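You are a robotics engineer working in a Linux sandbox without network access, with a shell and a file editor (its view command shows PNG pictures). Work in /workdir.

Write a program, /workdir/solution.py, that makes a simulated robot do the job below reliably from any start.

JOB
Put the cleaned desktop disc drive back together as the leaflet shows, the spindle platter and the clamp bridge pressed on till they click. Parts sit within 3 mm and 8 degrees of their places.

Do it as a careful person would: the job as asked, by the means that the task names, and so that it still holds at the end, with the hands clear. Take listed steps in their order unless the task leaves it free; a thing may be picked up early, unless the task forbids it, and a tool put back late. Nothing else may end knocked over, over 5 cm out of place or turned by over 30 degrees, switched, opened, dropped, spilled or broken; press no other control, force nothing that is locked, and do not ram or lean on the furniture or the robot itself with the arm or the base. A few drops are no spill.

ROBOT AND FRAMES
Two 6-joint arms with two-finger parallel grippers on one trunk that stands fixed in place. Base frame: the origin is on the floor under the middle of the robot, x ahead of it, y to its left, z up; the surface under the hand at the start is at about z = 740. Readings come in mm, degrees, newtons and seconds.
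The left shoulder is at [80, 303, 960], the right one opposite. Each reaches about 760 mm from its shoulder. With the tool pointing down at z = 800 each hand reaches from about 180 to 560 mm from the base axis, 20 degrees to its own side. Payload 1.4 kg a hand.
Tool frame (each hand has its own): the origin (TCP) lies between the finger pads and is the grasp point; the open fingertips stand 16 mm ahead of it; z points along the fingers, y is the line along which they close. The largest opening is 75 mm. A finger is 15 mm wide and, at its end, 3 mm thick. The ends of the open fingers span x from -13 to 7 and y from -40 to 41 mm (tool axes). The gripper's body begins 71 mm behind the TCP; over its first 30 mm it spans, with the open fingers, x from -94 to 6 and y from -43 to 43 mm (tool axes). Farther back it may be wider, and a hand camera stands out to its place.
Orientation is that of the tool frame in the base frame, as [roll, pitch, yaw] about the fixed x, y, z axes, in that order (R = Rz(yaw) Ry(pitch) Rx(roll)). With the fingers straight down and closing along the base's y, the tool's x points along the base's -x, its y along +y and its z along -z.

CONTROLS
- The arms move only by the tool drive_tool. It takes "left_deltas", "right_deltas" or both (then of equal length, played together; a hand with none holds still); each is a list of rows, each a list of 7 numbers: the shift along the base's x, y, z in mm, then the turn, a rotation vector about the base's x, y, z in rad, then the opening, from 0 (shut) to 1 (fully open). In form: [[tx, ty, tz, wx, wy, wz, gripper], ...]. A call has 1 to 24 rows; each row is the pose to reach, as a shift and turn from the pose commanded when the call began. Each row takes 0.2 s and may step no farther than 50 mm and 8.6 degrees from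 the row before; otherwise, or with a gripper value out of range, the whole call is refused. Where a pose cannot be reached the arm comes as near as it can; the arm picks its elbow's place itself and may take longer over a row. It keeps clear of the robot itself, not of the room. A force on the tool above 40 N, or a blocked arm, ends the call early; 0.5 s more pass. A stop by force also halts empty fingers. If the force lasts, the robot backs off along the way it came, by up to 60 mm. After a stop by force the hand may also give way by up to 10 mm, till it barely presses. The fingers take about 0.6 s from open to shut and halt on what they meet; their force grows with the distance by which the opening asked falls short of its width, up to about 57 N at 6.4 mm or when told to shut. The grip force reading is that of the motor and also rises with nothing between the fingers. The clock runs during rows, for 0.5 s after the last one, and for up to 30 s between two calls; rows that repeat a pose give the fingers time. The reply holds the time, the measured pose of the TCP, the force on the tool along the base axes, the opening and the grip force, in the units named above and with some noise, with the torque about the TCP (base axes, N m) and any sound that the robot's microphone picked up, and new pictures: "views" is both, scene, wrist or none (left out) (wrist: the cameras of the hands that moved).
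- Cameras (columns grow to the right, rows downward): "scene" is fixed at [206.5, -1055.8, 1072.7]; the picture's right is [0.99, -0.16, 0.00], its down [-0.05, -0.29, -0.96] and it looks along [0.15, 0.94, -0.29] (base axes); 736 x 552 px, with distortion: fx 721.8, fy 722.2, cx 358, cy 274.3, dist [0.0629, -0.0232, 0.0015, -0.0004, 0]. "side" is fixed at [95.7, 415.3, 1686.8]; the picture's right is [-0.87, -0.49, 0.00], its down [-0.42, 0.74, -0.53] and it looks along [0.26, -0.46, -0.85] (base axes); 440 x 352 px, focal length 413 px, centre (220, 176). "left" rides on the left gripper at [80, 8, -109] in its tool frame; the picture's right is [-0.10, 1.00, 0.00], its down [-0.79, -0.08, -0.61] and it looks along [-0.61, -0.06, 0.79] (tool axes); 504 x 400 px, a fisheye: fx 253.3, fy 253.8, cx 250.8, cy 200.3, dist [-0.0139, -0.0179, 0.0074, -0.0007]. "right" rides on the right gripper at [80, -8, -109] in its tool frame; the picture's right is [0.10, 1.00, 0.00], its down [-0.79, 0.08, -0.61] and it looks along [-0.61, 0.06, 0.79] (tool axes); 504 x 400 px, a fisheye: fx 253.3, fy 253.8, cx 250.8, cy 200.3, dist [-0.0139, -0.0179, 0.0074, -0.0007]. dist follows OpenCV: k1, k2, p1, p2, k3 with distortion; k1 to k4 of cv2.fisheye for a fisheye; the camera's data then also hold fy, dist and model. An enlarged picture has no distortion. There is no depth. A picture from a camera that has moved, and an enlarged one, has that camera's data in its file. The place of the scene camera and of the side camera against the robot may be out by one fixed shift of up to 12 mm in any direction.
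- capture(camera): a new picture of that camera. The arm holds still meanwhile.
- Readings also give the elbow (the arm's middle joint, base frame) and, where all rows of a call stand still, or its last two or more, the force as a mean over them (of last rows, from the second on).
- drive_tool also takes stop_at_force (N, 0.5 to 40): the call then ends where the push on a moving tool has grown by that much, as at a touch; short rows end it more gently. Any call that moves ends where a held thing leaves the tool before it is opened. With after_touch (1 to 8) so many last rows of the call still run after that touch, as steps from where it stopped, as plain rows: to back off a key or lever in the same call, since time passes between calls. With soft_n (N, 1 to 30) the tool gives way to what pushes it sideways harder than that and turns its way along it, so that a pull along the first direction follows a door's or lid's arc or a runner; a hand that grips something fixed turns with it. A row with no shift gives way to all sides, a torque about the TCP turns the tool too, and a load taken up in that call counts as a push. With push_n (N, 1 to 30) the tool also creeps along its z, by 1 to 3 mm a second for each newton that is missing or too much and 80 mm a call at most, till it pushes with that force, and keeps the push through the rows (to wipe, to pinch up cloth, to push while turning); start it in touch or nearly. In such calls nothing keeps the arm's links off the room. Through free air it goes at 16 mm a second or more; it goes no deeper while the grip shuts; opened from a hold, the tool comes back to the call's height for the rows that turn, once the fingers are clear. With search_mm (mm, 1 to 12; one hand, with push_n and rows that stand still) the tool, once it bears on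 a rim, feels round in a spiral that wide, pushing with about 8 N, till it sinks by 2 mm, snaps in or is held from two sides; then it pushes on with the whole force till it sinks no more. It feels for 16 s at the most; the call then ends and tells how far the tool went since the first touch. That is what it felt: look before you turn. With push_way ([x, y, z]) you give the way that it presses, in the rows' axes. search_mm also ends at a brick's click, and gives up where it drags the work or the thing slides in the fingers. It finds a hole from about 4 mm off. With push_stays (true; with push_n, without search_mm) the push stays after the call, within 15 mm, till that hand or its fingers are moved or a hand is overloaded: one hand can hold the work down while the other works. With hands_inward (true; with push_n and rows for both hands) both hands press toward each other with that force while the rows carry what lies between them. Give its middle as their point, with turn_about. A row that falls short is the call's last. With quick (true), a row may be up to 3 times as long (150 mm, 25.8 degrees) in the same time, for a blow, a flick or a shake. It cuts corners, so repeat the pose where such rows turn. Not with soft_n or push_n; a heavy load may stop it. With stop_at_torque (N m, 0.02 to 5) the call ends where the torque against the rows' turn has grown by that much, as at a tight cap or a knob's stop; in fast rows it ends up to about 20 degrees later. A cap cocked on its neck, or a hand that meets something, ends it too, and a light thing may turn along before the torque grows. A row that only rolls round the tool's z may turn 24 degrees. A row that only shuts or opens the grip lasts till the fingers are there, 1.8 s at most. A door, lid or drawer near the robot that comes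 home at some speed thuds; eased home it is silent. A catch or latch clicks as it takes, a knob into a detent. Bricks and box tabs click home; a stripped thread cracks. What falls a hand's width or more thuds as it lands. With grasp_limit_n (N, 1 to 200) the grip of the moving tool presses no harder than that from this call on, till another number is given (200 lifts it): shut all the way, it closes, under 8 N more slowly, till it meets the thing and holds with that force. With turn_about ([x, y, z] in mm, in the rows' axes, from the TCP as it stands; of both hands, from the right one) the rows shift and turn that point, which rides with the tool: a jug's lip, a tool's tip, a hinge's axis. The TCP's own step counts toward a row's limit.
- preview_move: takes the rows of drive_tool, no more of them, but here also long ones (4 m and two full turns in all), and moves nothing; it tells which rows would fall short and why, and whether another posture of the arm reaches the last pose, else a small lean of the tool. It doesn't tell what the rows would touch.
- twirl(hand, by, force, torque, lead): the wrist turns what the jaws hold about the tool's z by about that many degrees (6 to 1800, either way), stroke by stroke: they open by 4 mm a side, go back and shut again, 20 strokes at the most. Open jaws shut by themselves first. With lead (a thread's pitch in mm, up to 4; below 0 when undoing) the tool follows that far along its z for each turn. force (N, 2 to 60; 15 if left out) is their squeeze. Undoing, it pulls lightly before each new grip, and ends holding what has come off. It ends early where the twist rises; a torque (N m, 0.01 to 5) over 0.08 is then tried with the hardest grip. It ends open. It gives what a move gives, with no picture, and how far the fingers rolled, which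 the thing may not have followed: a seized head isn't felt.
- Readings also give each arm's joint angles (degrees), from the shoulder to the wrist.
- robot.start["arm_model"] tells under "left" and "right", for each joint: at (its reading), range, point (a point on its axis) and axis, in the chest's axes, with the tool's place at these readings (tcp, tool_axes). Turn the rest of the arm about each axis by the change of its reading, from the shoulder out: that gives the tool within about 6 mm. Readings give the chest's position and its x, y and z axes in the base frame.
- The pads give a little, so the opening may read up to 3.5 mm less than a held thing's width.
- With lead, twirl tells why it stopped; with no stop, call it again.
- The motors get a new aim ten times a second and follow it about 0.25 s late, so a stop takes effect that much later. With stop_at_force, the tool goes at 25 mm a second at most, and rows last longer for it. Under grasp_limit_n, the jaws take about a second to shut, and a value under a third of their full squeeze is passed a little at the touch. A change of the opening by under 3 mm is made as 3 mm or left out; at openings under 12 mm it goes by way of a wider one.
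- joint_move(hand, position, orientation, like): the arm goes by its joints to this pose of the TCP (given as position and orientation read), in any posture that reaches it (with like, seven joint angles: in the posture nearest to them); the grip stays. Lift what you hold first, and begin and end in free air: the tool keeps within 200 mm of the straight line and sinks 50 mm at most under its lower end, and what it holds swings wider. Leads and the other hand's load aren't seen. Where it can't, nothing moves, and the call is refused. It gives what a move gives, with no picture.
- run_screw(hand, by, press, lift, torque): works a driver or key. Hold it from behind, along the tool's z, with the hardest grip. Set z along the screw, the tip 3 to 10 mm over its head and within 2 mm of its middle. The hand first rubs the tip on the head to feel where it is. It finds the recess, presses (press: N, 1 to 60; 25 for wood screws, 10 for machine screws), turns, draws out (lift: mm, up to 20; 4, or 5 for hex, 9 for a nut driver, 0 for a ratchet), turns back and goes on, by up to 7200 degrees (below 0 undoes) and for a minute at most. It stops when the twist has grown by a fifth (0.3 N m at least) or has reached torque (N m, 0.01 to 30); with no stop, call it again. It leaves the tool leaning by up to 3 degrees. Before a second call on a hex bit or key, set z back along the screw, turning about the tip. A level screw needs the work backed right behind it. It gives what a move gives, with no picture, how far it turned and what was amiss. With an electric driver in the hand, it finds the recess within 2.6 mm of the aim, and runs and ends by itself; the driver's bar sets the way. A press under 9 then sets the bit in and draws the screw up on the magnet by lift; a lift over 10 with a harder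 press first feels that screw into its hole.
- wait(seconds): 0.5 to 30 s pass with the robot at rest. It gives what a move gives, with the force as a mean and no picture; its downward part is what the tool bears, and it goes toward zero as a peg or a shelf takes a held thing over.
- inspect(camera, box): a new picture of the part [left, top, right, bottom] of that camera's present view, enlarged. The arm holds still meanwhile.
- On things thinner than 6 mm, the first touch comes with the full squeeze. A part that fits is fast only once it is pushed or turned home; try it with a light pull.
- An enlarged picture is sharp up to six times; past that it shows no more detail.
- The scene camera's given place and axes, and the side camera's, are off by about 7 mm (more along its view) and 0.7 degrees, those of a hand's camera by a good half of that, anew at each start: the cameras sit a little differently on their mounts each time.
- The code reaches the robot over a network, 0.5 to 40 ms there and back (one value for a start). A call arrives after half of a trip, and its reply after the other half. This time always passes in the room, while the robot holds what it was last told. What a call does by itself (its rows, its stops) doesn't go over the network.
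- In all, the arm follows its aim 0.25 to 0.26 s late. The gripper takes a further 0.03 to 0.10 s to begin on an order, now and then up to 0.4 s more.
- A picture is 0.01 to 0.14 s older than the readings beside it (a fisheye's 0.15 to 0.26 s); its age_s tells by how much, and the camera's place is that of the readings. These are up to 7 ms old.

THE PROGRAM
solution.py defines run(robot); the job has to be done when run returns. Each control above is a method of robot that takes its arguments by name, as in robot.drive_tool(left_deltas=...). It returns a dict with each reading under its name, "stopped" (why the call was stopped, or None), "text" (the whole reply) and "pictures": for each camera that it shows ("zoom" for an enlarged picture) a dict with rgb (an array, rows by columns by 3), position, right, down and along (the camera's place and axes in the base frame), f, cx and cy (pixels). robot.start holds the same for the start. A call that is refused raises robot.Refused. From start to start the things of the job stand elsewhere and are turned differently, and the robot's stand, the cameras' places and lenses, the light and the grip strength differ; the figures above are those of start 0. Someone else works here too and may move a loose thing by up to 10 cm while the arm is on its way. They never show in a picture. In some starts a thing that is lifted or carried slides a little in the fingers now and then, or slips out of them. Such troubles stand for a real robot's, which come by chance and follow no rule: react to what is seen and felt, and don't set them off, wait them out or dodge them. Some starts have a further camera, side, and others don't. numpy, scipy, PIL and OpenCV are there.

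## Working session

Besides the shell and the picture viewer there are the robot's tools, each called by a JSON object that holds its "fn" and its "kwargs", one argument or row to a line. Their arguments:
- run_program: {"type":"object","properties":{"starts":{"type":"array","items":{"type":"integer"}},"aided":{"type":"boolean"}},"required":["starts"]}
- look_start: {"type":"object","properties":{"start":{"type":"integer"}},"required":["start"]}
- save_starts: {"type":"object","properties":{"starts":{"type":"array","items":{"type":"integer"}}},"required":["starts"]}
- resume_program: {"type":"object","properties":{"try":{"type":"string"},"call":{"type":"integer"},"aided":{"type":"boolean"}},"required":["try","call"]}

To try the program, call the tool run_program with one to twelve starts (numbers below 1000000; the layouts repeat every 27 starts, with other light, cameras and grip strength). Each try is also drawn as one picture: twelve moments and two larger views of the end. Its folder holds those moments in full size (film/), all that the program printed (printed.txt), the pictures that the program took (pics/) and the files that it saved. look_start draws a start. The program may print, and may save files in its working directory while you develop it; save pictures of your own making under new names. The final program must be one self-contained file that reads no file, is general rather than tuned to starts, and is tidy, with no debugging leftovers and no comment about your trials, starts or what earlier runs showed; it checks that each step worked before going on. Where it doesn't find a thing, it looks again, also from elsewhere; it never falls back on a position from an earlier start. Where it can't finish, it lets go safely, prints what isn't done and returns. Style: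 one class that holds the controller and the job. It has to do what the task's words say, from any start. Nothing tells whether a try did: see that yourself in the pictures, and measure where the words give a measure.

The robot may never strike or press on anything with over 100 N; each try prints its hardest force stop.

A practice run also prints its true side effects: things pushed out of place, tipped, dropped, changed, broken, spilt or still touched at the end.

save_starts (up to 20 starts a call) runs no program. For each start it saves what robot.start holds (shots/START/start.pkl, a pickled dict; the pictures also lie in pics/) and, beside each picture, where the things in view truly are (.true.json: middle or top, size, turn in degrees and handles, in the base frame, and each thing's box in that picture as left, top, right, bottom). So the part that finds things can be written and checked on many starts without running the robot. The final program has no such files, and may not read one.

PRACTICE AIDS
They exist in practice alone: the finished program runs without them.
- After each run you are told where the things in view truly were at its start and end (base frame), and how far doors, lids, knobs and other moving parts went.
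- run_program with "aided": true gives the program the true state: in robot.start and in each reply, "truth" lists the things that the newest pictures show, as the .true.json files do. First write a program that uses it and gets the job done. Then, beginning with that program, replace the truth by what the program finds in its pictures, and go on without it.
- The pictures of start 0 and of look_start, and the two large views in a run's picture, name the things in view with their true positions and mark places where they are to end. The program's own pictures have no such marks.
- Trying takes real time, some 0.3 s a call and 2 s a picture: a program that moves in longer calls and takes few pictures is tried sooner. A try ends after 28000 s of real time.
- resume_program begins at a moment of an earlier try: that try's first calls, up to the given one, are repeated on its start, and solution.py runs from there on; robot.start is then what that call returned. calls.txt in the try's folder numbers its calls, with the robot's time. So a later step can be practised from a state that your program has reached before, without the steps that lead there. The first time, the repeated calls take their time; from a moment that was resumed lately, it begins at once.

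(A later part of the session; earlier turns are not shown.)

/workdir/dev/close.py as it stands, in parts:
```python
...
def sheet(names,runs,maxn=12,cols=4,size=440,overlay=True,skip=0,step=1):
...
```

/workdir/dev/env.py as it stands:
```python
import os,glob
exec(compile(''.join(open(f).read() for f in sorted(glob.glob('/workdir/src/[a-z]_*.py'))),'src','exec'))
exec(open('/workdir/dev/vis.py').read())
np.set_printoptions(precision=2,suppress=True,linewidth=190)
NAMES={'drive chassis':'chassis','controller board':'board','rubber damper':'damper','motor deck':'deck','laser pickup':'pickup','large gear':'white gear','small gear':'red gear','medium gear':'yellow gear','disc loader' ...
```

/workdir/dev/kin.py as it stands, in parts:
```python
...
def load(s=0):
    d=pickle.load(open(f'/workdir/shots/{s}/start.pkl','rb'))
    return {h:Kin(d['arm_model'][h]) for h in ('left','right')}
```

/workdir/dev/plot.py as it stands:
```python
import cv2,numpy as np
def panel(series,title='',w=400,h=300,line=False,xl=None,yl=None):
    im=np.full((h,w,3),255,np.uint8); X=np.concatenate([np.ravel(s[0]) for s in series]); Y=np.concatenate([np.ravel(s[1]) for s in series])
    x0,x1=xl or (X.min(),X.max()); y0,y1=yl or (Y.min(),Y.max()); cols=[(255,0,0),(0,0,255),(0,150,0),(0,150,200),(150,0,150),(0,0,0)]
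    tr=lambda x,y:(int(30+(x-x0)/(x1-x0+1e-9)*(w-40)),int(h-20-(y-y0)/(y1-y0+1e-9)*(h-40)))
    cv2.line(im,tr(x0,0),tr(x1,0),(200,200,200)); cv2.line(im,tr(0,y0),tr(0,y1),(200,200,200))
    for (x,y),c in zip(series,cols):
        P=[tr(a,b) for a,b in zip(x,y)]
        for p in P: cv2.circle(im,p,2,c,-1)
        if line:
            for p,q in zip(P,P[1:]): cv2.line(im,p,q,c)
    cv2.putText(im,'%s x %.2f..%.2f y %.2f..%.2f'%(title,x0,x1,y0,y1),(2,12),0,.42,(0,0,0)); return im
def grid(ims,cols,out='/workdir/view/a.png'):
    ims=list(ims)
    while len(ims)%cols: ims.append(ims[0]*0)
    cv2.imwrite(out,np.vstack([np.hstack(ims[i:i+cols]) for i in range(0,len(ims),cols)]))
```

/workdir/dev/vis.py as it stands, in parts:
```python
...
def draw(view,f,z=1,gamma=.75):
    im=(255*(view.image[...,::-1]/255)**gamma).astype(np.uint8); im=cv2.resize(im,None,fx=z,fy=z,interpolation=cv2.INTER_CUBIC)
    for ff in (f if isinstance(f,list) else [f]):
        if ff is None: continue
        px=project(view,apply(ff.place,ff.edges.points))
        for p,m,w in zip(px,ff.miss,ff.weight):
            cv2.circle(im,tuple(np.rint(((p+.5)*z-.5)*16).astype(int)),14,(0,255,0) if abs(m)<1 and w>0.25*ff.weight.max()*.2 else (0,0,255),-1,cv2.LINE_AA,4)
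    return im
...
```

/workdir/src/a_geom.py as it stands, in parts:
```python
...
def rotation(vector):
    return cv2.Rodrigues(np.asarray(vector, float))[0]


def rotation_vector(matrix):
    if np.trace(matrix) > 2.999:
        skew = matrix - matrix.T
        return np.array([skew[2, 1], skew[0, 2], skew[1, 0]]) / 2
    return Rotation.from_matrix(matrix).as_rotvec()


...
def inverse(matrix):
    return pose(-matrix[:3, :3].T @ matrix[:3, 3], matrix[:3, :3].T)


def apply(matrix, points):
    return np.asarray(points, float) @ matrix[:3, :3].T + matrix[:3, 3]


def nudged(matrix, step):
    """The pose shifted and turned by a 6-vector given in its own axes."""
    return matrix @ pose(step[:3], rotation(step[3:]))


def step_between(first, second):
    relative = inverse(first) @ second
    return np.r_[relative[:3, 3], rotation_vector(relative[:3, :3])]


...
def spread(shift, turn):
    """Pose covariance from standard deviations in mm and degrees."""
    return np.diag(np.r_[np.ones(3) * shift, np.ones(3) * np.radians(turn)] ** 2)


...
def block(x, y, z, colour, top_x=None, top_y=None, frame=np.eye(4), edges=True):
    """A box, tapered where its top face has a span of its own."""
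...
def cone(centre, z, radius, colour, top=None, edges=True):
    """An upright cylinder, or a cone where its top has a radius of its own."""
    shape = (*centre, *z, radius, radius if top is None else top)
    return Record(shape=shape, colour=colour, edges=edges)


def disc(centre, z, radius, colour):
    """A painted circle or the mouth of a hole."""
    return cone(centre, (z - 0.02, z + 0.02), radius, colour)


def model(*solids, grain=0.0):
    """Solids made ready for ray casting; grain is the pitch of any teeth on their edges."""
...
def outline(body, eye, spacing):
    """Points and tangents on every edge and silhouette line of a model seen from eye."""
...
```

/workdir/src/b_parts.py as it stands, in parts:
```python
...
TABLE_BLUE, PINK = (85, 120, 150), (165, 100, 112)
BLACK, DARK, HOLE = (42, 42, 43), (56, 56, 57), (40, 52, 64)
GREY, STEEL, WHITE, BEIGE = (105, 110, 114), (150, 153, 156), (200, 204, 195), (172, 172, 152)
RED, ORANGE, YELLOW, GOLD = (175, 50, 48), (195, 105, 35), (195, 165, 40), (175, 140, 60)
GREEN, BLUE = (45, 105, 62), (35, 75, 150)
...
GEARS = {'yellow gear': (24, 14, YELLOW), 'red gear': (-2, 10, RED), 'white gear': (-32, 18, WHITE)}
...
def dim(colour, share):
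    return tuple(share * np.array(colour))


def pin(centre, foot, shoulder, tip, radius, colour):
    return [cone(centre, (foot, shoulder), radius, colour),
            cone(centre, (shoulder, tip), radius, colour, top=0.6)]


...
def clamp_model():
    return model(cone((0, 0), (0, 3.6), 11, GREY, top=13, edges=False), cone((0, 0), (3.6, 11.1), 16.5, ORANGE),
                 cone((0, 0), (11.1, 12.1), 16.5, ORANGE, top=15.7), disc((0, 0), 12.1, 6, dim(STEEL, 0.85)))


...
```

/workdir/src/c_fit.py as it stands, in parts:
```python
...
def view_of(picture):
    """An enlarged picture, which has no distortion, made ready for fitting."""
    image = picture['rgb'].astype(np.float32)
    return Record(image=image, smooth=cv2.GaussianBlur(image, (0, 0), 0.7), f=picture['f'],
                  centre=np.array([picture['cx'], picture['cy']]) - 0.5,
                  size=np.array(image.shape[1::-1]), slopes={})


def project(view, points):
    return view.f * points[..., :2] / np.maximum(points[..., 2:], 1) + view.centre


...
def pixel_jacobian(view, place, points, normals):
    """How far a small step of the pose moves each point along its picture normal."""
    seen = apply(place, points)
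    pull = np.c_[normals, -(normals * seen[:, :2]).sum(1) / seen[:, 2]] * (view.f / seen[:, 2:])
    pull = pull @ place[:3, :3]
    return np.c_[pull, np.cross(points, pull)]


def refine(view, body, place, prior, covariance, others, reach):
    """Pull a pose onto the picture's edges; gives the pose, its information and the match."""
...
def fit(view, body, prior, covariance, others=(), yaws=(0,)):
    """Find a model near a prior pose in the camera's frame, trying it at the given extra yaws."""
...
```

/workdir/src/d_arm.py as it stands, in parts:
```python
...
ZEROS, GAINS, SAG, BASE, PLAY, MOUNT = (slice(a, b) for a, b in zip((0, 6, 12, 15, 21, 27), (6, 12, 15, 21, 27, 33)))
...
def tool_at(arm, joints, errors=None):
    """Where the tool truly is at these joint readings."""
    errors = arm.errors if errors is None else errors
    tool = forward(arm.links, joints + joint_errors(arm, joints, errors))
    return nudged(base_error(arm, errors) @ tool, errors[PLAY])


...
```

View /workdir/view/a.png

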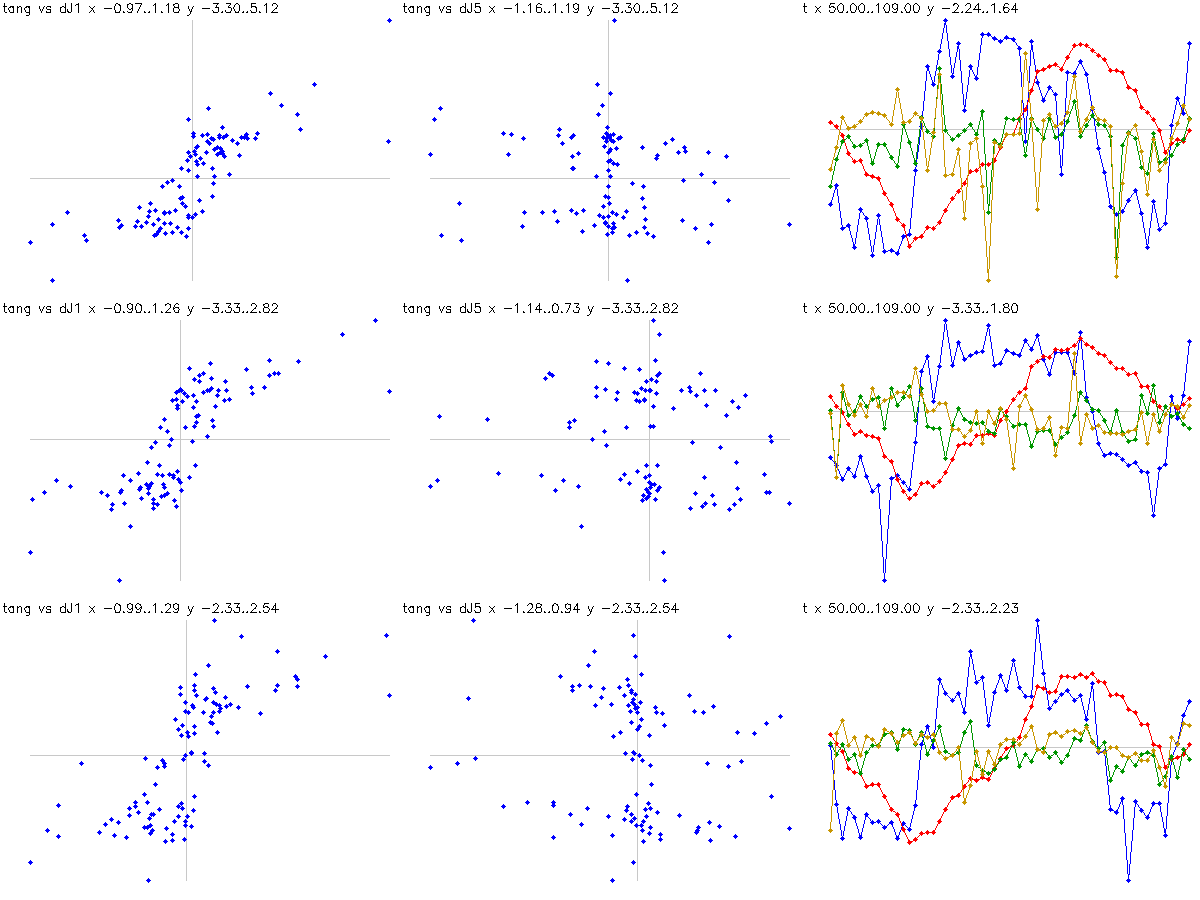

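```bash
cd /workdir; export OMP_NUM_THREADS=1 OPENBLAS_NUM_THREADS=1; cat > dev/id4.py <<'E'
exec(open('/workdir/dev/env.py').read())
from scipy.optimize import minimize,least_squares
for r in ('016_start21','016_start3','016_start5'):
    D=pickle.load(open(f'runs/{r}/id.pkl','rb')); o=D['out']; arm=D['arm']; C=np.array([e['cmd'] for e in o]); Q=np.array([e['q'] for e in o]); H=np.array([e['hold'] for e in o])
    Rz=rotation([0,0,Q[0,0]])
    I=np.array([i for i,e in enumerate(o) if 'q2' in e]); Q2=Q.copy(); Q2[I]=[(o[i]['q2']) for i in I]
    M=np.array([D['ch']@inverse(o[i]['place'])@inverse(nudged(arm.mount,arm.errors[MOUNT])) for i in I])
    def res(p):
        L=Q2.copy(); b=np.radians(np.abs(p[:6]))
        for i in range(1,len(L)): L[i]=np.clip(L[i-1],Q2[i]-b,Q2[i]+b)
        T=tool_at(arm,L[I]); V=np.array([np.r_[Rz@(m[:3,3]-t[:3,3]),57.3*Rz@rotation_vector(m[:3,:3]@t[:3,:3].T)] for m,t in zip(M,T)]); return V-np.median(V,0)
    s=least_squares(lambda p:(res(p)*[1,1,1,3,3,3])[H[I]>0].ravel(),[.12,.02,.02,.02,.05,.05],loss='soft_l1',f_scale=.3,diff_step=.05); V=res(s.x)
    print(r,np.abs(s.x))
    for big in (1,0):
        for h in range(2+big): m=(H[I]==h)&((I<120)==big); print('  big',big,'hold',h,m.sum(),V[m].std(0),'mad',1.48*np.median(np.abs(V[m]),0))
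    print('  dt',np.diff([e['t'] for e in o])[200:212],H[201:213])
E
timeout 200 python3 dev/id4.py
```

```text
016_start21 [0.15 0.03 0.03 0.02 0.05 0.03]
  big 1 hold 0 16 [1.23 1.34 0.99 0.12 0.24 0.27] mad [1.02 1.2  0.66 0.04 0.17 0.18]
  big 1 hold 1 19 [0.36 0.3  0.35 0.03 0.12 0.03] mad [0.28 0.24 0.31 0.04 0.06 0.03]
  big 1 hold 2 15 [0.23 0.2  0.26 0.04 0.04 0.03] mad [0.18 0.24 0.29 0.03 0.04 0.03]
  big 0 hold 0 27 [0.46 0.35 0.67 0.08 0.11 0.06] mad [0.27 0.21 0.57 0.02 0.09 0.03]
  big 0 hold 1 33 [0.16 0.31 0.33 0.07 0.04 0.04] mad [0.18 0.27 0.21 0.03 0.04 0.03]
  dt [0.7 0.8 0.7 0.7 0.9 0.9 0.7 0.9 0.9 0.8 0.9 0.7] [0 0 0 0 1 1 0 1 1 0 1 0]
016_start3 [0.15 0.02 0.02 0.01 0.04 0.02]
  big 1 hold 0 16 [1.27 0.72 0.78 0.09 0.27 0.17] mad [0.68 0.55 0.46 0.04 0.18 0.14]
  big 1 hold 1 19 [0.36 0.46 0.33 0.05 0.08 0.06] mad [0.41 0.33 0.3  0.03 0.07 0.03]
  big 1 hold 2 15 [0.24 0.2  0.16 0.01 0.05 0.03] mad [0.39 0.23 0.24 0.02 0.05 0.02]
  big 0 hold 0 27 [0.26 0.44 0.4  0.06 0.09 0.07] mad [0.3  0.25 0.44 0.04 0.07 0.03]
  big 0 hold 1 33 [0.36 0.28 0.4  0.08 0.09 0.04] mad [0.33 0.21 0.35 0.04 0.07 0.04]
  dt [0.7 0.7 0.8 0.7 0.9 1.  0.8 0.9 0.9 0.8 0.9 0.7] [0 0 0 0 1 1 0 1 1 0 1 0]
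016_start5 [0.14 0.02 0.   0.01 0.05 0.02]
  big 1 hold 0 16 [0.43 0.55 0.68 0.05 0.11 0.11] mad [0.42 0.4  0.59 0.04 0.05 0.04]
  big 1 hold 1 19 [0.22 0.26 0.29 0.03 0.08 0.03] mad [0.22 0.24 0.29 0.03 0.06 0.02]
  big 1 hold 2 15 [0.2  0.26 0.16 0.02 0.04 0.03] mad [0.14 0.32 0.2  0.02 0.04 0.03]
  big 0 hold 0 27 [0.25 0.35 0.37 0.04 0.08 0.05] mad [0.28 0.24 0.15 0.04 0.08 0.03]
  big 0 hold 1 33 [0.22 0.29 0.17 0.08 0.05 0.03] mad [0.3  0.21 0.18 0.04 0.05 0.03]
  dt [0.8 0.7 0.8 0.7 0.9 1.  0.8 0.9 0.9 0.8 0.9 0.8] [0 0 0 0 1 1 0 1 1 0 1 0]
```

```bash
cd /workdir
cat dev/pmodels.py | cut -c1-220; export OMP_NUM_THREADS=1 OPENBLAS_NUM_THREADS=1; timeout 100 python3 dev/close.py "sheet(['deck'],['015_start2'],maxn=8,size=400)"
```

```text
DARK_LEVEL=12; PIXEL_CENTRE=0.5
TABLE_BLUE=(85,120,150); BLACK=(42,42,43); STEEL=(150,153,156); HOLE=(40,52,64); WHITE=(200,204,195); RED=(175,50,48); YELLOW=(195,165,40)
GREEN=(45,105,62); BEIGE=(172,172,152); ORANGE=(195,105,35); GOLD=(175,140,60); GREY=(105,110,114); BLUE=(35,75,150); PIN=(100,102,105); PINK=(165,100,112)
def dim(c,k): return tuple(k*v for v in c)
def pin(c,z0,z1,z2,r,rt,col): return [cone(c,(z0,z1),r,col),cone(c,(z1,z2),r,col,top=rt)]
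def chassis(p):
    S=[block((-73,73),(-85,85),(0,p.pl),STEEL),block((-72,72),(-84,84),(p.pl,p.fl),STEEL),
       block((-p.wi,p.wi),(-85,p.fi),(p.pl,p.fh),BLACK),block((-73,73),(p.ri,85),(p.pl,p.rh0),BLACK),block((-73,73),(p.ri,85),(p.rh0,p.rh),BLACK,top_y=(p.rt,85))]
    for s in (-1,1):
        S+=[block((s*p.wi,s*73),(-85,p.ri),(p.pl,p.wh),BLACK)]
        for y0,y1,h in ((p.g0,p.g1,p.gh),(p.b0,p.b1,p.bh),(p.h0,p.h1,p.gh)):
            S+=[block((s*p.gi,s*73),(y0,y1),(p.wh,h-p.ch),BLACK),block((s*p.gi,s*73),(y0,y1),(h-p.ch,h),BLACK,top_x=(s*p.gt,s*73))]
        S+=pin((s*p.bx,p.by),p.bh,p.bz1,p.bz2,p.br,.6,STEEL)
        S+=[block((s*p.s0,s*p.s1),(p.sy0,p.sy1),(p.fl,p.sh),dim(BLACK,1.4))]+pin((s*p.cx,p.cy),p.sh,p.cz1,p.cz2,p.cr,.5,BLACK)
        for y in (p.py0,p.py1): S+=[cone((s*p.px,y),(p.fl,p.ph),p.pR,BLACK)]+pin((s*p.px,y),p.ph,p.pz1,p.pz2,p.pr,.6,BLACK)
    for x,r,c in ((p.wx,p.wr,WHITE),(p.rx,p.rr,RED),(p.yx,p.yr,YELLOW)):
        S+=[disc((x,p.gy),p.dz,r,c),cone((x,p.gy),(p.fl,p.gH),p.gR,BLACK)]+pin((x,p.gy),p.gH,p.gz1,p.gz2,p.gr,.6,PIN)
    return model(*S)
def deck(p):
    S=[block((-p.X,p.X),(p.Y0,p.Y1),(p.z0,p.t),STEEL),cone((0,p.my),(p.t,p.mh),p.mr,dim(STEEL,.75)),block((-p.kx,p.kx),(p.k0,p.k1),(p.t,p.kh),dim(BLACK,1.3))]+pin((0,p.my),p.mh,p.s1,p.s2,p.sr,.5,STEEL)
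    for s in (-1,1):
        S+=[disc((s*p.hx,y),p.t,p.hr,HOLE) for y in (p.h0,p.h1)]+[block((s*15.6,s*18.4),(p.a1,p.b0),(3,5.6),STEEL,edges=False)]
    S+=[block((-p.fx,p.fx),y,(p.t,p.fh),BLACK) for y in ((p.a0,p.a1),(p.b0,p.b1))]
    return model(*S)
def board(p):
    S=[block((-p.X,p.X),(p.Y0,p.Y1),(p.z0,p.t),GREEN),block((-p.cx,p.cx),(p.c0,p.c1),(p.t,p.ch),WHITE),block((-p.ax,p.ax),(p.a0,p.a1),(p.t,p.h),BLACK),block((-p.bx,p.bx),(p.b0,p.b1),(p.t,p.h),BLACK)]
    for s in (-1,1): S+=[disc((s*p.hx,p.hy),p.rz,p.R,WHITE),disc((s*p.hx,p.hy),p.rz+.03,p.r,HOLE)]
    return model(*S)
def loader(p):
    z=(p.z0,p.t)
    S=[block((-p.X,p.X),(p.Y0,p.f),(p.b0,p.bh),BEIGE),block((-p.wx,p.wx),(p.f,p.w0),z,BEIGE),block((-p.wx,p.wx),(p.w1,p.e),z,BEIGE)]+[block((s*p.wx,s*p.x),(p.f,p.e),z,BEIGE) for s in (-1,1)]
    return model(*S)
def bridge(p):
    S=[block((-p.X,p.X),(-p.w,p.w),(p.z0,p.t),STEEL),disc((0,0),p.t,p.R,dim(PINK,.8))]
    for s in (-1,1): S+=[block((-p.fx,p.fx),(s*p.fi,s*p.fo),(p.t,p.fh),STEEL),disc((s*p.hx,0),p.t,p.r,HOLE)]
    return model(*S)
def pickup(p):
    return model(block((-22,22),(-11,11),(p.z0,p.z1),GREY),block((-p.kx,p.kx),(-p.ky,p.ky),(0,p.z0),GREY,top_x=(-p.kt,p.kt),edges=False),block((-p.q,p.q),(-p.q,p.q),(p.z1,p.qh),BLACK),disc((0,0),p.lz,p.lr,(70,150,205)),b
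def damper(p):
    return model(cone((0,0),(0,p.z1),p.R,BLUE),cone((0,0),(p.z1,p.z2),p.g,BLUE,edges=False),cone((0,0),(p.z2,p.h),p.R,BLUE),disc((0,0),p.h,p.r,dim(BLUE,.3)))
def gear(col):
    def g(p):
        return model(cone((0,0),(0,p.t),p.R,tuple(.5*a+.35*b for a,b in zip(col,TABLE_BLUE))),disc((0,0),p.t,p.root,col),cone((0,0),(p.t,p.h),p.hub,col),disc((0,0),p.h,p.r,dim(col,.25)))
    return g
def platter(p):
    return model(cone((0,0),(0,p.h),p.R,dim(BLACK,.8)),disc((0,0),p.h,p.a,dim(GREY,.8)),disc((0,0),p.h+.03,p.b,BLACK),cone((0,0),(p.c0,p.c1),p.r0,GOLD,top=p.r1))
def clamp(p):
    return model(cone((0,0),(0,p.z0),p.b0,GREY,top=p.b1,edges=False),cone((0,0),(p.z0,p.z1),p.R,ORANGE),cone((0,0),(p.z1,p.h),p.R,ORANGE,top=p.Rt),disc((0,0),p.h,p.r,dim(STEEL,.85)))
PM={'drive chassis':(chassis,dict(pl=1.5,fl=2.5,wi=58,fi=-82,fh=25.5,ri=82,rh0=30,rh=33.3,rt=84.5,wh=26,g0=-76,g1=-62,gh=33.8,b0=-28,b1=12,bh=37,h0=60.5,h1=76,gi=64,gt=67,ch=3.5,bx=69.6,by=-8,bz1=41,bz2=43.7,br=1.7,
   s0=12.6,s1=24.1,sy0=-8,sy1=46,sh=3.3,cx=20,cy=40,cz1=8.5,cz2=11.2,cr=1.7,py0=-22,py1=62,px=38,ph=3.4,pR=5,pz1=17.5,pz2=21.6,pr=2.3,wx=-32.4,wr=15,rx=-2.4,rr=8.5,yx=23.7,yr=12,gy=-58.4,dz=2.6,gH=3.4,gR=4.5,gz1=18,gz2=2
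'motor deck':(deck,dict(X=47.8,Y0=-50.8,Y1=50.8,z0=1,t=1.2,my=-27,mh=9.3,mr=13.5,kx=14,k0=-4,k1=40,kh=1.6,s1=14,s2=16,sr=1.6,hx=38,hr=3.2,h0=-41,h1=43,a0=-7.8,a1=-4.8,b0=42,b1=45,fx=22.5,fh=6.3)),
'controller board':(board,dict(X=26.9,Y0=-29.9,Y1=29.9,z0=0,t=1.6,cx=13,c0=-7,c1=7,ch=8,ax=9,a0=14.5,a1=25.5,bx=8,b0=-25.8,b1=-11.8,h=3,hx=20,hy=20.5,rz=1.7,R=4.6,r=2.3)),
'disc loader':(loader,dict(X=64,Y0=-85,z0=7.5,b0=1,t=13,f=-82.1,bh=18.7,wx=25.8,w0=-30,w1=66,e=85,x=64)),
'clamp bridge':(bridge,dict(X=73,z0=.5,w=20,t=1.5,R=14,fx=62,fi=18.6,fo=20,fh=8,hx=69.6,r=2.3)),
'laser pickup':(pickup,dict(z0=4,z1=8.5,kx=12,ky=10,kt=15,q=7,qh=9.3,lz=9.5,lr=2.8,o0=11.2,o1=21.8,oy=9.5,oh=8.7)),
'rubber damper':(damper,dict(z1=3,z2=6,R=6.25,g=5.3,h=9,r=2.8)),
'spindle platter':(platter,dict(h=7.5,R=13.9,a=13,b=10.2,c0=8,c1=11,r0=7.3,r1=4.8)),
'clamp disc':(clamp,dict(z0=3.5,b0=11,b1=13,z1=11,R=16.5,h=12,Rt=15.5,r=6)),
}
GEARS={'large gear':(18,WHITE),'medium gear':(14,YELLOW),'small gear':(10,RED)}
for n,(R,c) in GEARS.items(): PM[n]=(gear(c),dict(t=5,R=R,root=R-1.5,h=15,hub=6,r=2.2))
import json,os
if os.path.exists('/workdir/dev/params.json'):
    for n,d in json.load(open('/workdir/dev/params.json')).items(): PM[n][1].update({k:v for k,v in d.items() if k in PM[n][1]})
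M={n:f(Record(**p)) for n,(f,p) in PM.items()}
10
```

```bash
cd /workdir; export OMP_NUM_THREADS=1 OPENBLAS_NUM_THREADS=1; cat > dev/cal2.py <<'E'
exec(open('/workdir/dev/env.py').read())
from plot import grid
def closeviews(names):
    out=[]
    for r in sorted(glob.glob('/workdir/runs/015_*')):
        for c in pickle.load(open(r+'/close.pkl','rb')):
            if c['name'] in names: out.append((view_of(dict(rgb=c['image'],f=c['f'],cx=c['centre'][0]+.5,cy=c['centre'][1]+.5)),c['place'],c['name']))
    return out
def calib(fn,par,V,fix=(),iters=6,C=spread(3,.4),sd0=.7):
    par=dict(par); p0=dict(par); keys=[k for k in par if k not in fix]; cur=[None]*len(V)
    for it in range(iters):
        H=np.eye(len(keys))/sd0**2; g=H@np.array([p0[k]-par[k] for k in keys]); fits=[]
        for i,(view,pri,name) in enumerate(V):
            m=fn(Record(**par),name); ms=[[fn(Record(**{**par,k:par[k]+e}),name) for e in (1e-3,-1e-3)] for k in keys]
            f=fit(view,m,pri,C) if cur[i] is None or it==2 else refine(view,m,cur[i],pri,C,[],4); fits.append(f)
            if f is None: continue
            cur[i]=f.place
            if f.match<.4: continue
            e=f.edges; eye=inverse(f.place)[:3,3]; base=outline(m,eye,e.spacing)[0]
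            J=pixel_jacobian(view,f.place,e.points,f.normals); Jp=np.zeros((len(J),len(keys)))
            for k,pair in enumerate(ms):
                for mm,eps in zip(pair,(1e-3,-1e-3)):
                    q=outline(mm,eye,e.spacing)[0]
                    if len(q)==len(base): Jp[:,k]=(J[:,:3]*(q-base)[e.index]).sum(1)/eps; break
            W=f.weight*4; A=J.T@(J*W[:,None])+np.linalg.inv(C); Bm=Jp.T@(J*W[:,None])
            H+=Jp.T@(Jp*W[:,None])-Bm@np.linalg.solve(A,Bm.T); g+=Jp.T@(W*f.miss)-Bm@np.linalg.solve(A,J.T@(W*f.miss)+np.linalg.inv(C)@step_between(f.place,pri))
        d=np.linalg.solve(H,g); sd=np.sqrt(np.diag(np.linalg.inv(H)))
        for k,x in zip(keys,d): par[k]+=float(np.clip(x,-.4,.4))
    print('match',np.array([f.match if f else 0 for f in fits])); print('  ',' '.join(f"{k}={par[k]:.2f}"+('?' if s>.15 else '') for k,s in zip(keys,sd)))
    return par,fits
def crop(view,f,body,size=380):
    im=draw(view,f); px=project(view,apply(f.place,body.points)); c=(px.min(0)+px.max(0))/2; h=np.ptp(px,axis=0).max()/2+8; z=size/2/h
    return cv2.warpAffine(im,np.array([[z,0,size/2-z*c[0]],[0,z,size/2-z*c[1]]]),(size,size),flags=cv2.INTER_CUBIC)
if __name__=='__main__':
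    def gear(p,name):
        x,R,col=GEARS[name]; k=name[0]; teeth=np.add(dim(col,0.5),dim(TABLE_BLUE,0.4))
        return model(cone((0,0),(0,p.t),R+getattr(p,'tip'+k),teeth),disc((0,0),p.t,R+getattr(p,'root'+k),col),cone((0,0),(p.t,p.h),p.hub,col),disc((0,0),p.h,p.r,dim(col,.25)),grain=3.25)
    V=closeviews(list(GEARS)); par,fits=calib(gear,dict(t=5,h=15,hub=6,r=2.35,tipy=.8,tipr=.8,tipw=.8,rooty=-.6,rootr=-.6,rootw=-.6),V,fix=['hub'])
    grid([crop(v,f,gear(Record(**par),n)) for (v,_,n),f in zip(V,fits)][:15],5)
E
timeout 300 python3 dev/cal2.py
```

```text
match [0.82 0.97 0.81 0.99 0.83 1.   0.83 1.   0.99 0.83 1.   0.83 0.97 0.85 1.   0.83 0.99]
   t=4.78 h=14.49 r=2.27 tipy=1.03 tipr=1.15 tipw=0.96 rooty=-0.39 rootr=-0.26 rootw=-0.46
```

View /workdir/view/a.png

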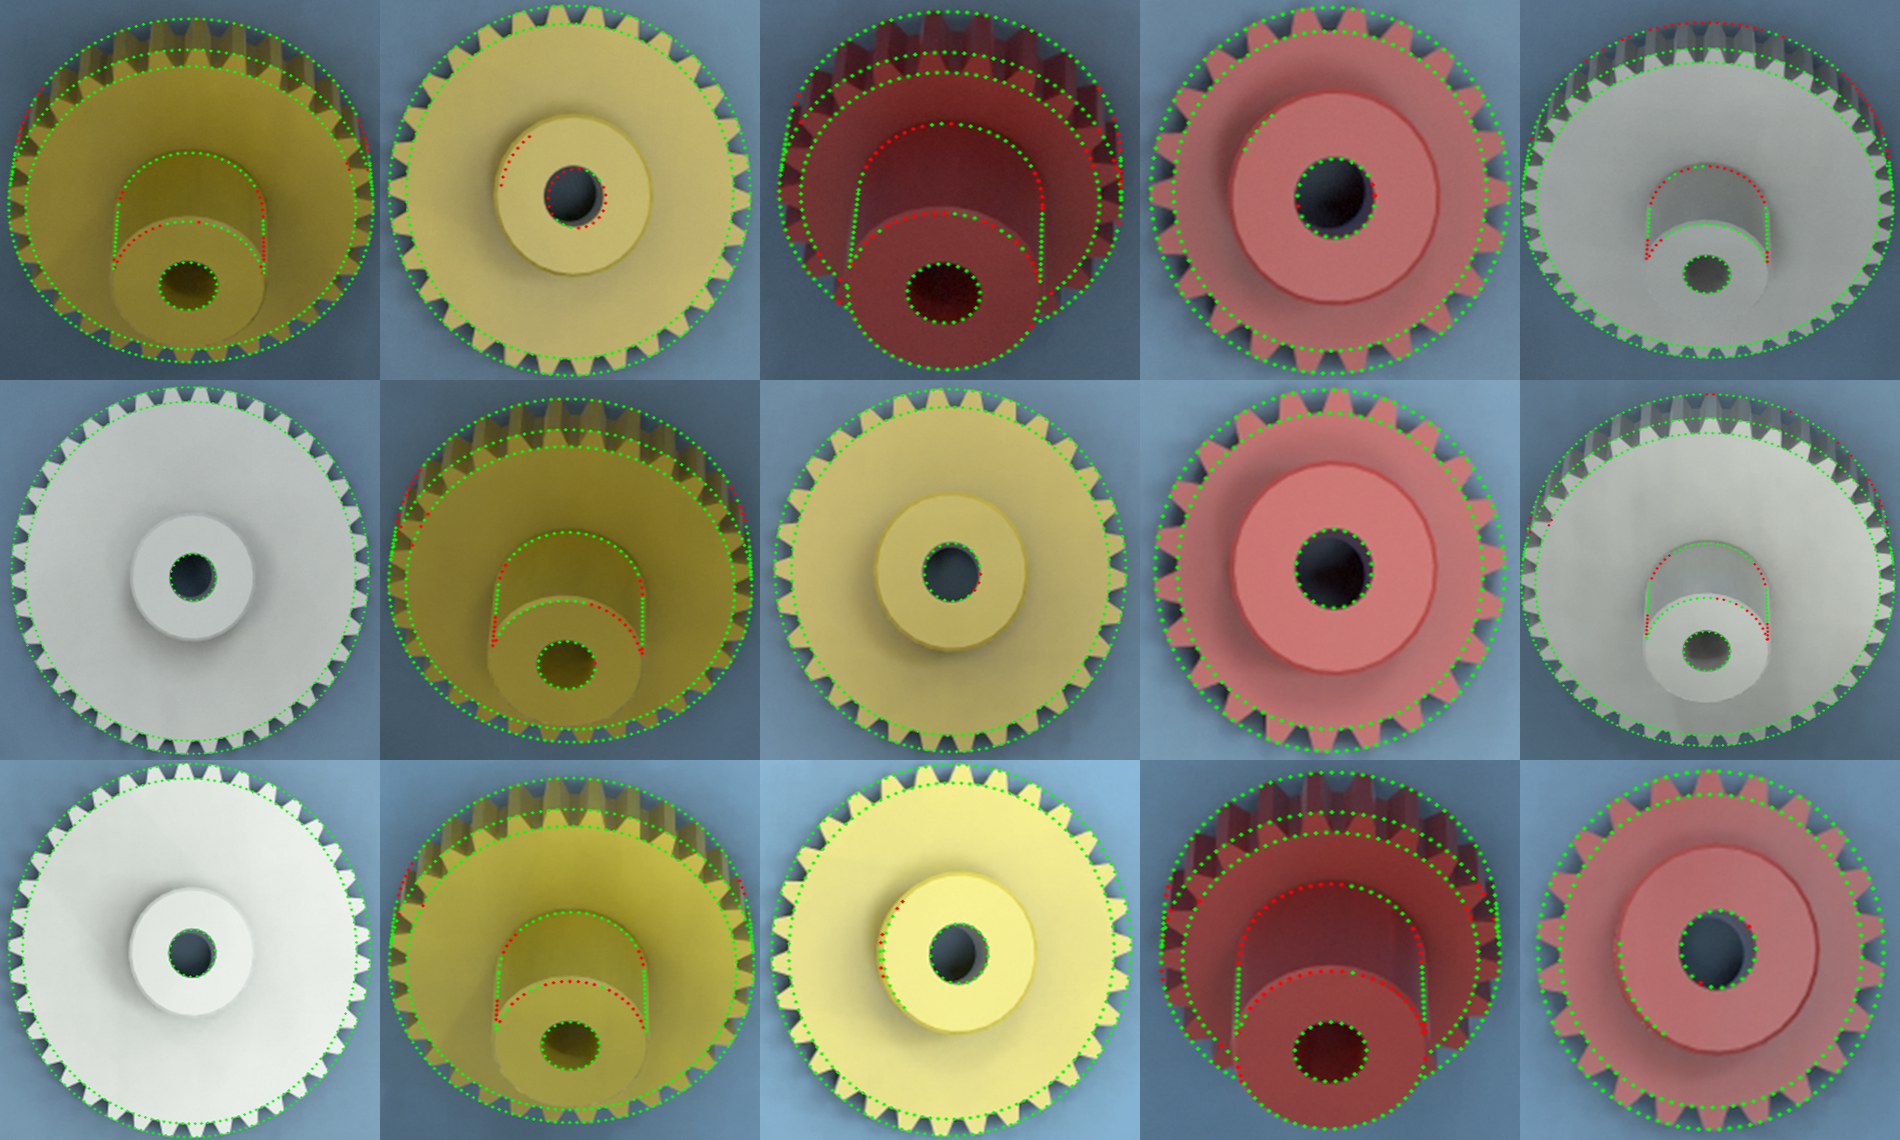

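```bash
cd /workdir; export OMP_NUM_THREADS=1 OPENBLAS_NUM_THREADS=1; cat > dev/cal3.py <<'E'
__name__='x'
exec(open('/workdir/dev/cal2.py').read())
def C_(V,depth=8):
    return spread(depth,.3)
def gear(p,name):
    x,R,col=GEARS[name]; k=name[0]; teeth=np.add(dim(col,0.5),dim(TABLE_BLUE,0.4))
    return model(cone((0,0),(0,p.t),R+p.tip,teeth),disc((0,0),p.t,R+p.root,col),cone((0,0),(p.t,p.h-.3),p.hub,col),disc((0,0),p.h,p.r,dim(col,.25)),grain=3.3)
V=closeviews(list(GEARS)); par,fits=calib(gear,dict(t=5,h=15,hub=6.5,r=2.35,tip=1.55,root=.1),V,fix=['h'],C=spread(5,.3))
ims=[crop(v,f,gear(Record(**par),n)) for (v,_,n),f in zip(V,fits)][:5:2]
def damper(p,n): return model(cone((0,0),(0,p.z1),p.R,BLUE),cone((0,0),(p.z1,p.z2),p.g,BLUE,edges=False),cone((0,0),(p.z2,p.h),p.R,BLUE),disc((0,0),p.h,p.r,dim(BLUE,.3)))
V=closeviews(['damper']); par,fits=calib(damper,dict(z1=3,z2=6,R=6.5,g=5.5,h=9,r=2.9),V,fix=['R'],C=spread(5,.3))
ims+=[crop(v,f,damper(Record(**par),n)) for (v,_,n),f in zip(V,fits)][:3]
def platter(p,n): return model(cone((0,0),(0,p.h),p.R,dim(BLACK,.8)),disc((0,0),p.h,p.a,dim(GREY,.8)),disc((0,0),p.h+.03,p.b,BLACK),cone((0,0),(p.c0,p.c1),p.r0,GOLD,top=p.r1))
V=closeviews(['platter']); par,fits=calib(platter,dict(h=7.1,R=14,a=13.5,b=10.5,c0=7.5,c1=11,r0=7.5,r1=5),V,fix=['R'],C=spread(5,.3))
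ims+=[crop(v,f,platter(Record(**par),n)) for (v,_,n),f in zip(V,fits)][:3:2]
def pickup(p,n): return model(block((-22,22),(-11,11),(p.z0,p.z1),GREY),block((-p.kx,p.kx),(-p.ky,p.ky),(p.kz,p.z0),GREY,top_x=(-p.kt,p.kt)),block((-p.q,p.q),(-p.q,p.q),(p.z1,p.qh),BLACK),disc((0,0),p.lz,p.lr,(70,150,205)),block((p.o0,22),(-p.oy,p.oy),(p.z1,p.oh),ORANGE))
V=closeviews(['pickup']); par,fits=calib(pickup,dict(z0=3.5,z1=8.6,kx=14,ky=10.9,kt=15,q=7.1,qh=9.2,lz=9.4,lr=2.9,o0=11.2,oy=9.3,oh=8.7,kz=0),V,fix=['z1'],C=spread(2,.3))
ims+=[crop(v,f,pickup(Record(**par),n)) for (v,_,n),f in zip(V,fits)][::2]
V=closeviews(['clamp']); ims+=[crop(v,fit(v,clamp_model(),p,spread(2,.3)),clamp_model()) for v,p,n in V][1:2]
grid(ims,4)
E
timeout 500 python3 dev/cal3.py
```

```text
match [0.83 0.93 0.87 0.99 0.86 0.44 0.85 1.   0.99 0.88 1.   0.84 0.99 0.92 1.   0.9  0.98]
   t=4.95 hub=6.49 r=2.35 tip=1.56 root=0.10
match [0.95 1.   0.95 1.   0.95 1.  ]
   z1=2.86 z2=5.66 g=5.50? h=8.48 r=2.94
match [0.82 1.   0.82 1.   1.  ]
   h=7.25 a=13.68 b=10.48 c0=7.26 c1=11.29 r0=7.39 r1=5.04
match [0.83 0.98 0.84 0.96 0.76 0.98]
   z0=3.24 kx=13.71? ky=11.02? kt=15.07? q=7.09 qh=9.40 lz=9.54 lr=2.85 o0=11.19 oy=9.18 oh=8.79 kz=0.17?
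```

View /workdir/view/a.png

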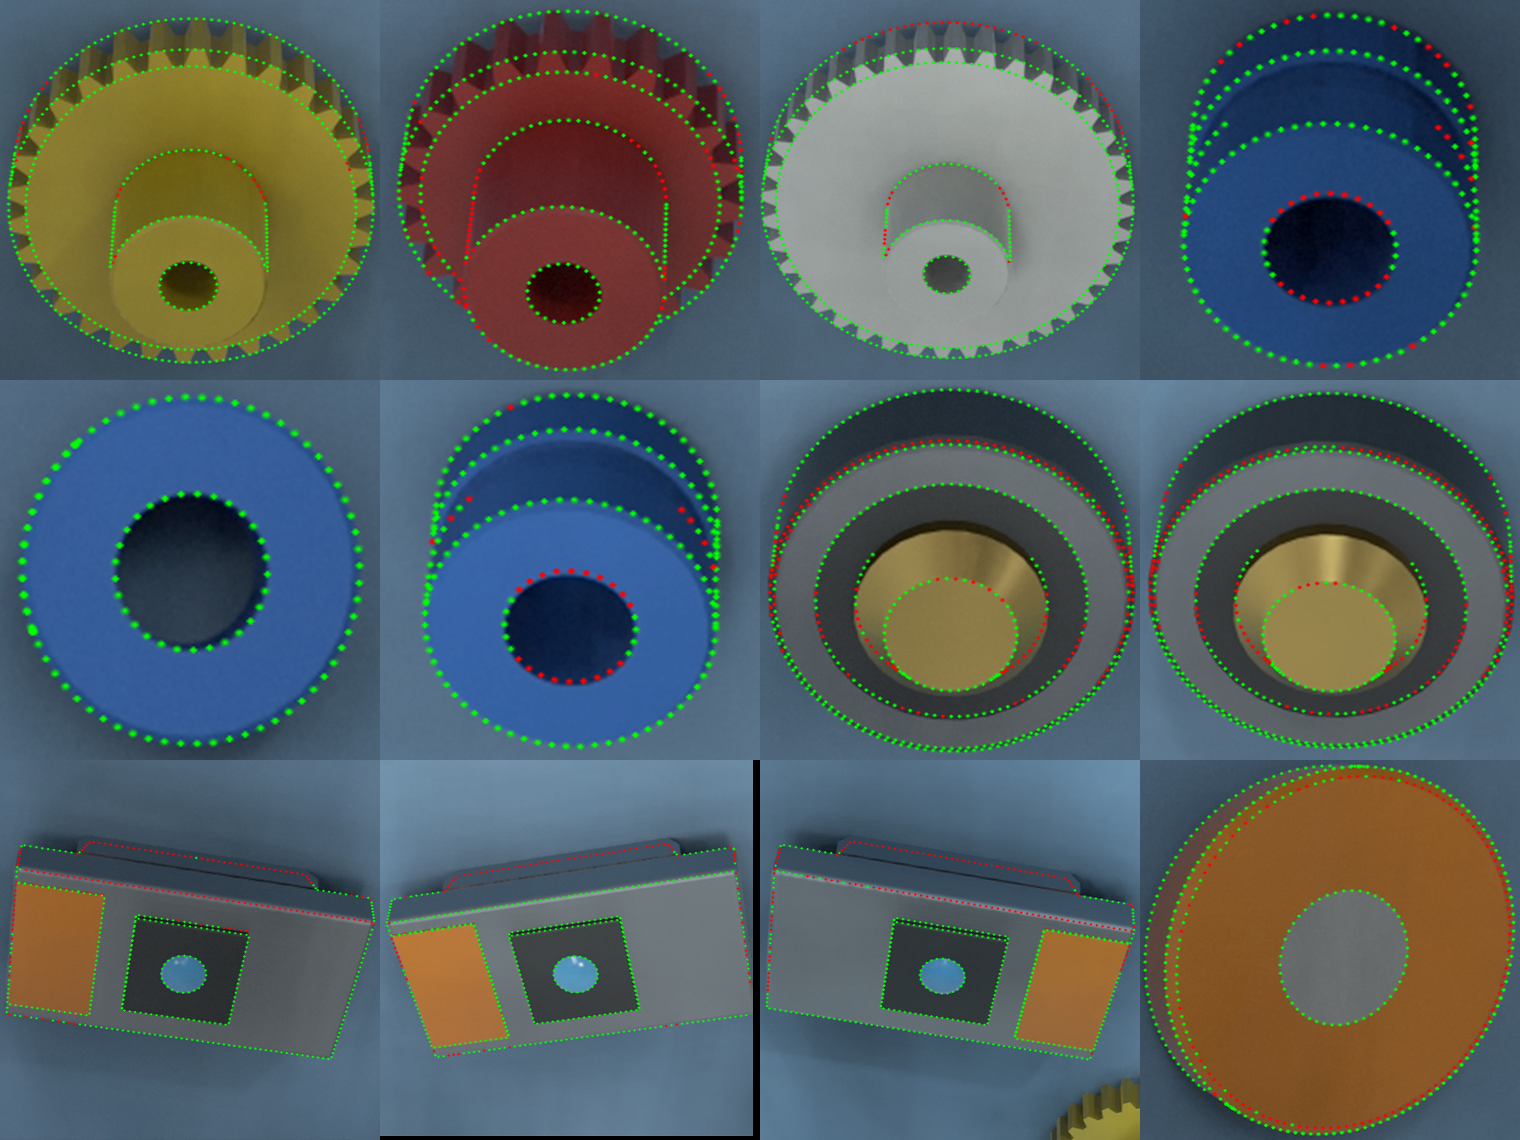

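```bash
cd /workdir; export OMP_NUM_THREADS=1 OPENBLAS_NUM_THREADS=1; cat > dev/cal3.py <<'E'
__name__='x'
exec(open('/workdir/dev/cal2.py').read())
def damper(p,n): return model(cone((0,0),(p.z0,p.z1),p.R,BLUE),cone((0,0),(p.z1,p.z2),p.g,BLUE,edges=False),cone((0,0),(p.z2,p.z3),p.R,BLUE),disc((0,0),p.h,p.r,dim(BLUE,.3)))
V=closeviews(['damper']); par,fits=calib(damper,dict(z0=.3,z1=3.1,z2=6,z3=8.7,R=6.5,g=5.5,h=9,r=2.9),V,fix=['R','h'],C=spread(5,.3))
ims=[crop(v,f,damper(Record(**par),n)) for (v,_,n),f in zip(V,fits)][:3:2]
def platter(p,n): return model(cone((0,0),(p.z0,p.z1),p.R,dim(BLACK,.8),edges=False),cone((0,0),(p.z0,p.z0+.01),p.R,dim(BLACK,.8)),disc((0,0),p.h,p.a,dim(GREY,.8)),disc((0,0),p.h+.03,p.b,BLACK),cone((0,0),(p.c0,p.c1),p.r0,GOLD,top=p.r1))
V=closeviews(['platter']); par,fits=calib(platter,dict(z0=.3,z1=7,h=7.3,R=14,a=13.7,b=10.5,c0=8.2,c1=11,r0=7.4,r1=5),V,fix=['R','c1'],C=spread(5,.3))
ims+=[crop(v,f,platter(Record(**par),n)) for (v,_,n),f in zip(V,fits)][:2]
def pickup(p,n): return model(block((-p.X,p.X),(-p.Y,p.Y),(p.z0,p.z1),GREY),block((-p.kx,p.kx),(-p.ky,p.ky),(p.kz,p.z0),GREY,top_x=(-p.kt,p.kt)),block((-p.q,p.q),(-p.q,p.q),(p.z1,p.qh),BLACK),disc((0,0),p.lz,p.lr,(70,150,205)),block((p.o0,p.o1),(-p.oy,p.oy),(p.z1,p.oh),ORANGE))
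V=closeviews(['pickup']); par,fits=calib(pickup,dict(X=22,Y=11,z0=3.5,z1=8.6,kx=13.5,ky=10.9,kt=15,q=7.1,qh=9.4,lz=9.5,lr=2.85,o0=11.2,o1=21.7,oy=9.2,oh=8.8,kz=-.6),V,fix=['z1','X'],C=spread(2,.3))
ims+=[crop(v,f,pickup(Record(**par),n)) for (v,_,n),f in zip(V,fits)][:3:2]
V=closeviews(['deck'])
def deck(p,n):
    S=[block((-47.8,47.8),(-50.8,50.8),(.6,1.2),STEEL),cone((0,p.my),(1.2,p.mh),p.mr,dim(STEEL,.75)),block((-p.kx,p.kx),(p.k0,p.k1),(1.2,p.kh),DARK)]+pin((0,p.my),p.mh,p.s1,p.s2,p.sr,STEEL)
    for s in (-1,1): S+=[disc((s*38,y),1.2,p.hr,HOLE) for y in (43,-41)]+[block((s*15.6,s*18.4),(p.a1,p.b0),(3,5.6),STEEL,edges=False)]
    return model(*S,*[block((-p.fx,p.fx),y,(1.2,p.fh),BLACK) for y in ((p.a0,p.a1),(p.b0,p.b1))])
par,fits=calib(deck,dict(my=-27,mh=9.05,mr=13,kx=14,k0=-4,k1=40,kh=1.4,s1=14.3,s2=16,sr=1.45,hr=3.2,a0=-7.9,a1=-5,b0=41.1,b1=44,fx=22,fh=6.55),V[:20],iters=3,C=spread(1,.2))
ims+=[cv2.resize(draw(V[i][0],fits[i]),(380,380)) for i in (0,3,10,13,14,8)]
grid(ims,4)
E
timeout 550 python3 dev/cal3.py
```

```text
match [0.95 1.   0.97 1.   0.96 0.99]
   z0=0.23 z1=3.08 z2=5.87 z3=8.67 g=5.50? r=2.93
match [0.91 1.   0.9  1.   1.  ]
   z0=-0.02 z1=7.00? h=7.24 a=13.64 b=10.45 c0=8.44 r0=7.33 r1=5.02
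match [0.82 0.99 0.84 0.99 0.8  0.99]
   Y=10.98 z0=3.61 kx=13.47? ky=10.87? kt=14.99? q=7.05 qh=9.56 lz=9.72 lr=2.83 o0=11.11 o1=21.70 oy=9.12 oh=9.08 kz=-0.51?
match [0.09 0.04 0.36 0.04 0.18 0.1  0.04 0.36 0.04 0.18 0.86 0.74 0.79 0.93 0.96 0.88 0.62 0.96 0.98 0.97]
   my=-26.91 mh=8.75 mr=12.98 kx=14.03 k0=-3.92 k1=40.09 kh=1.21 s1=14.26? s2=16.19? sr=1.51 hr=3.26 a0=-7.83 a1=-4.96 b0=41.16 b1=43.91 fx=21.92 fh=6.60
```

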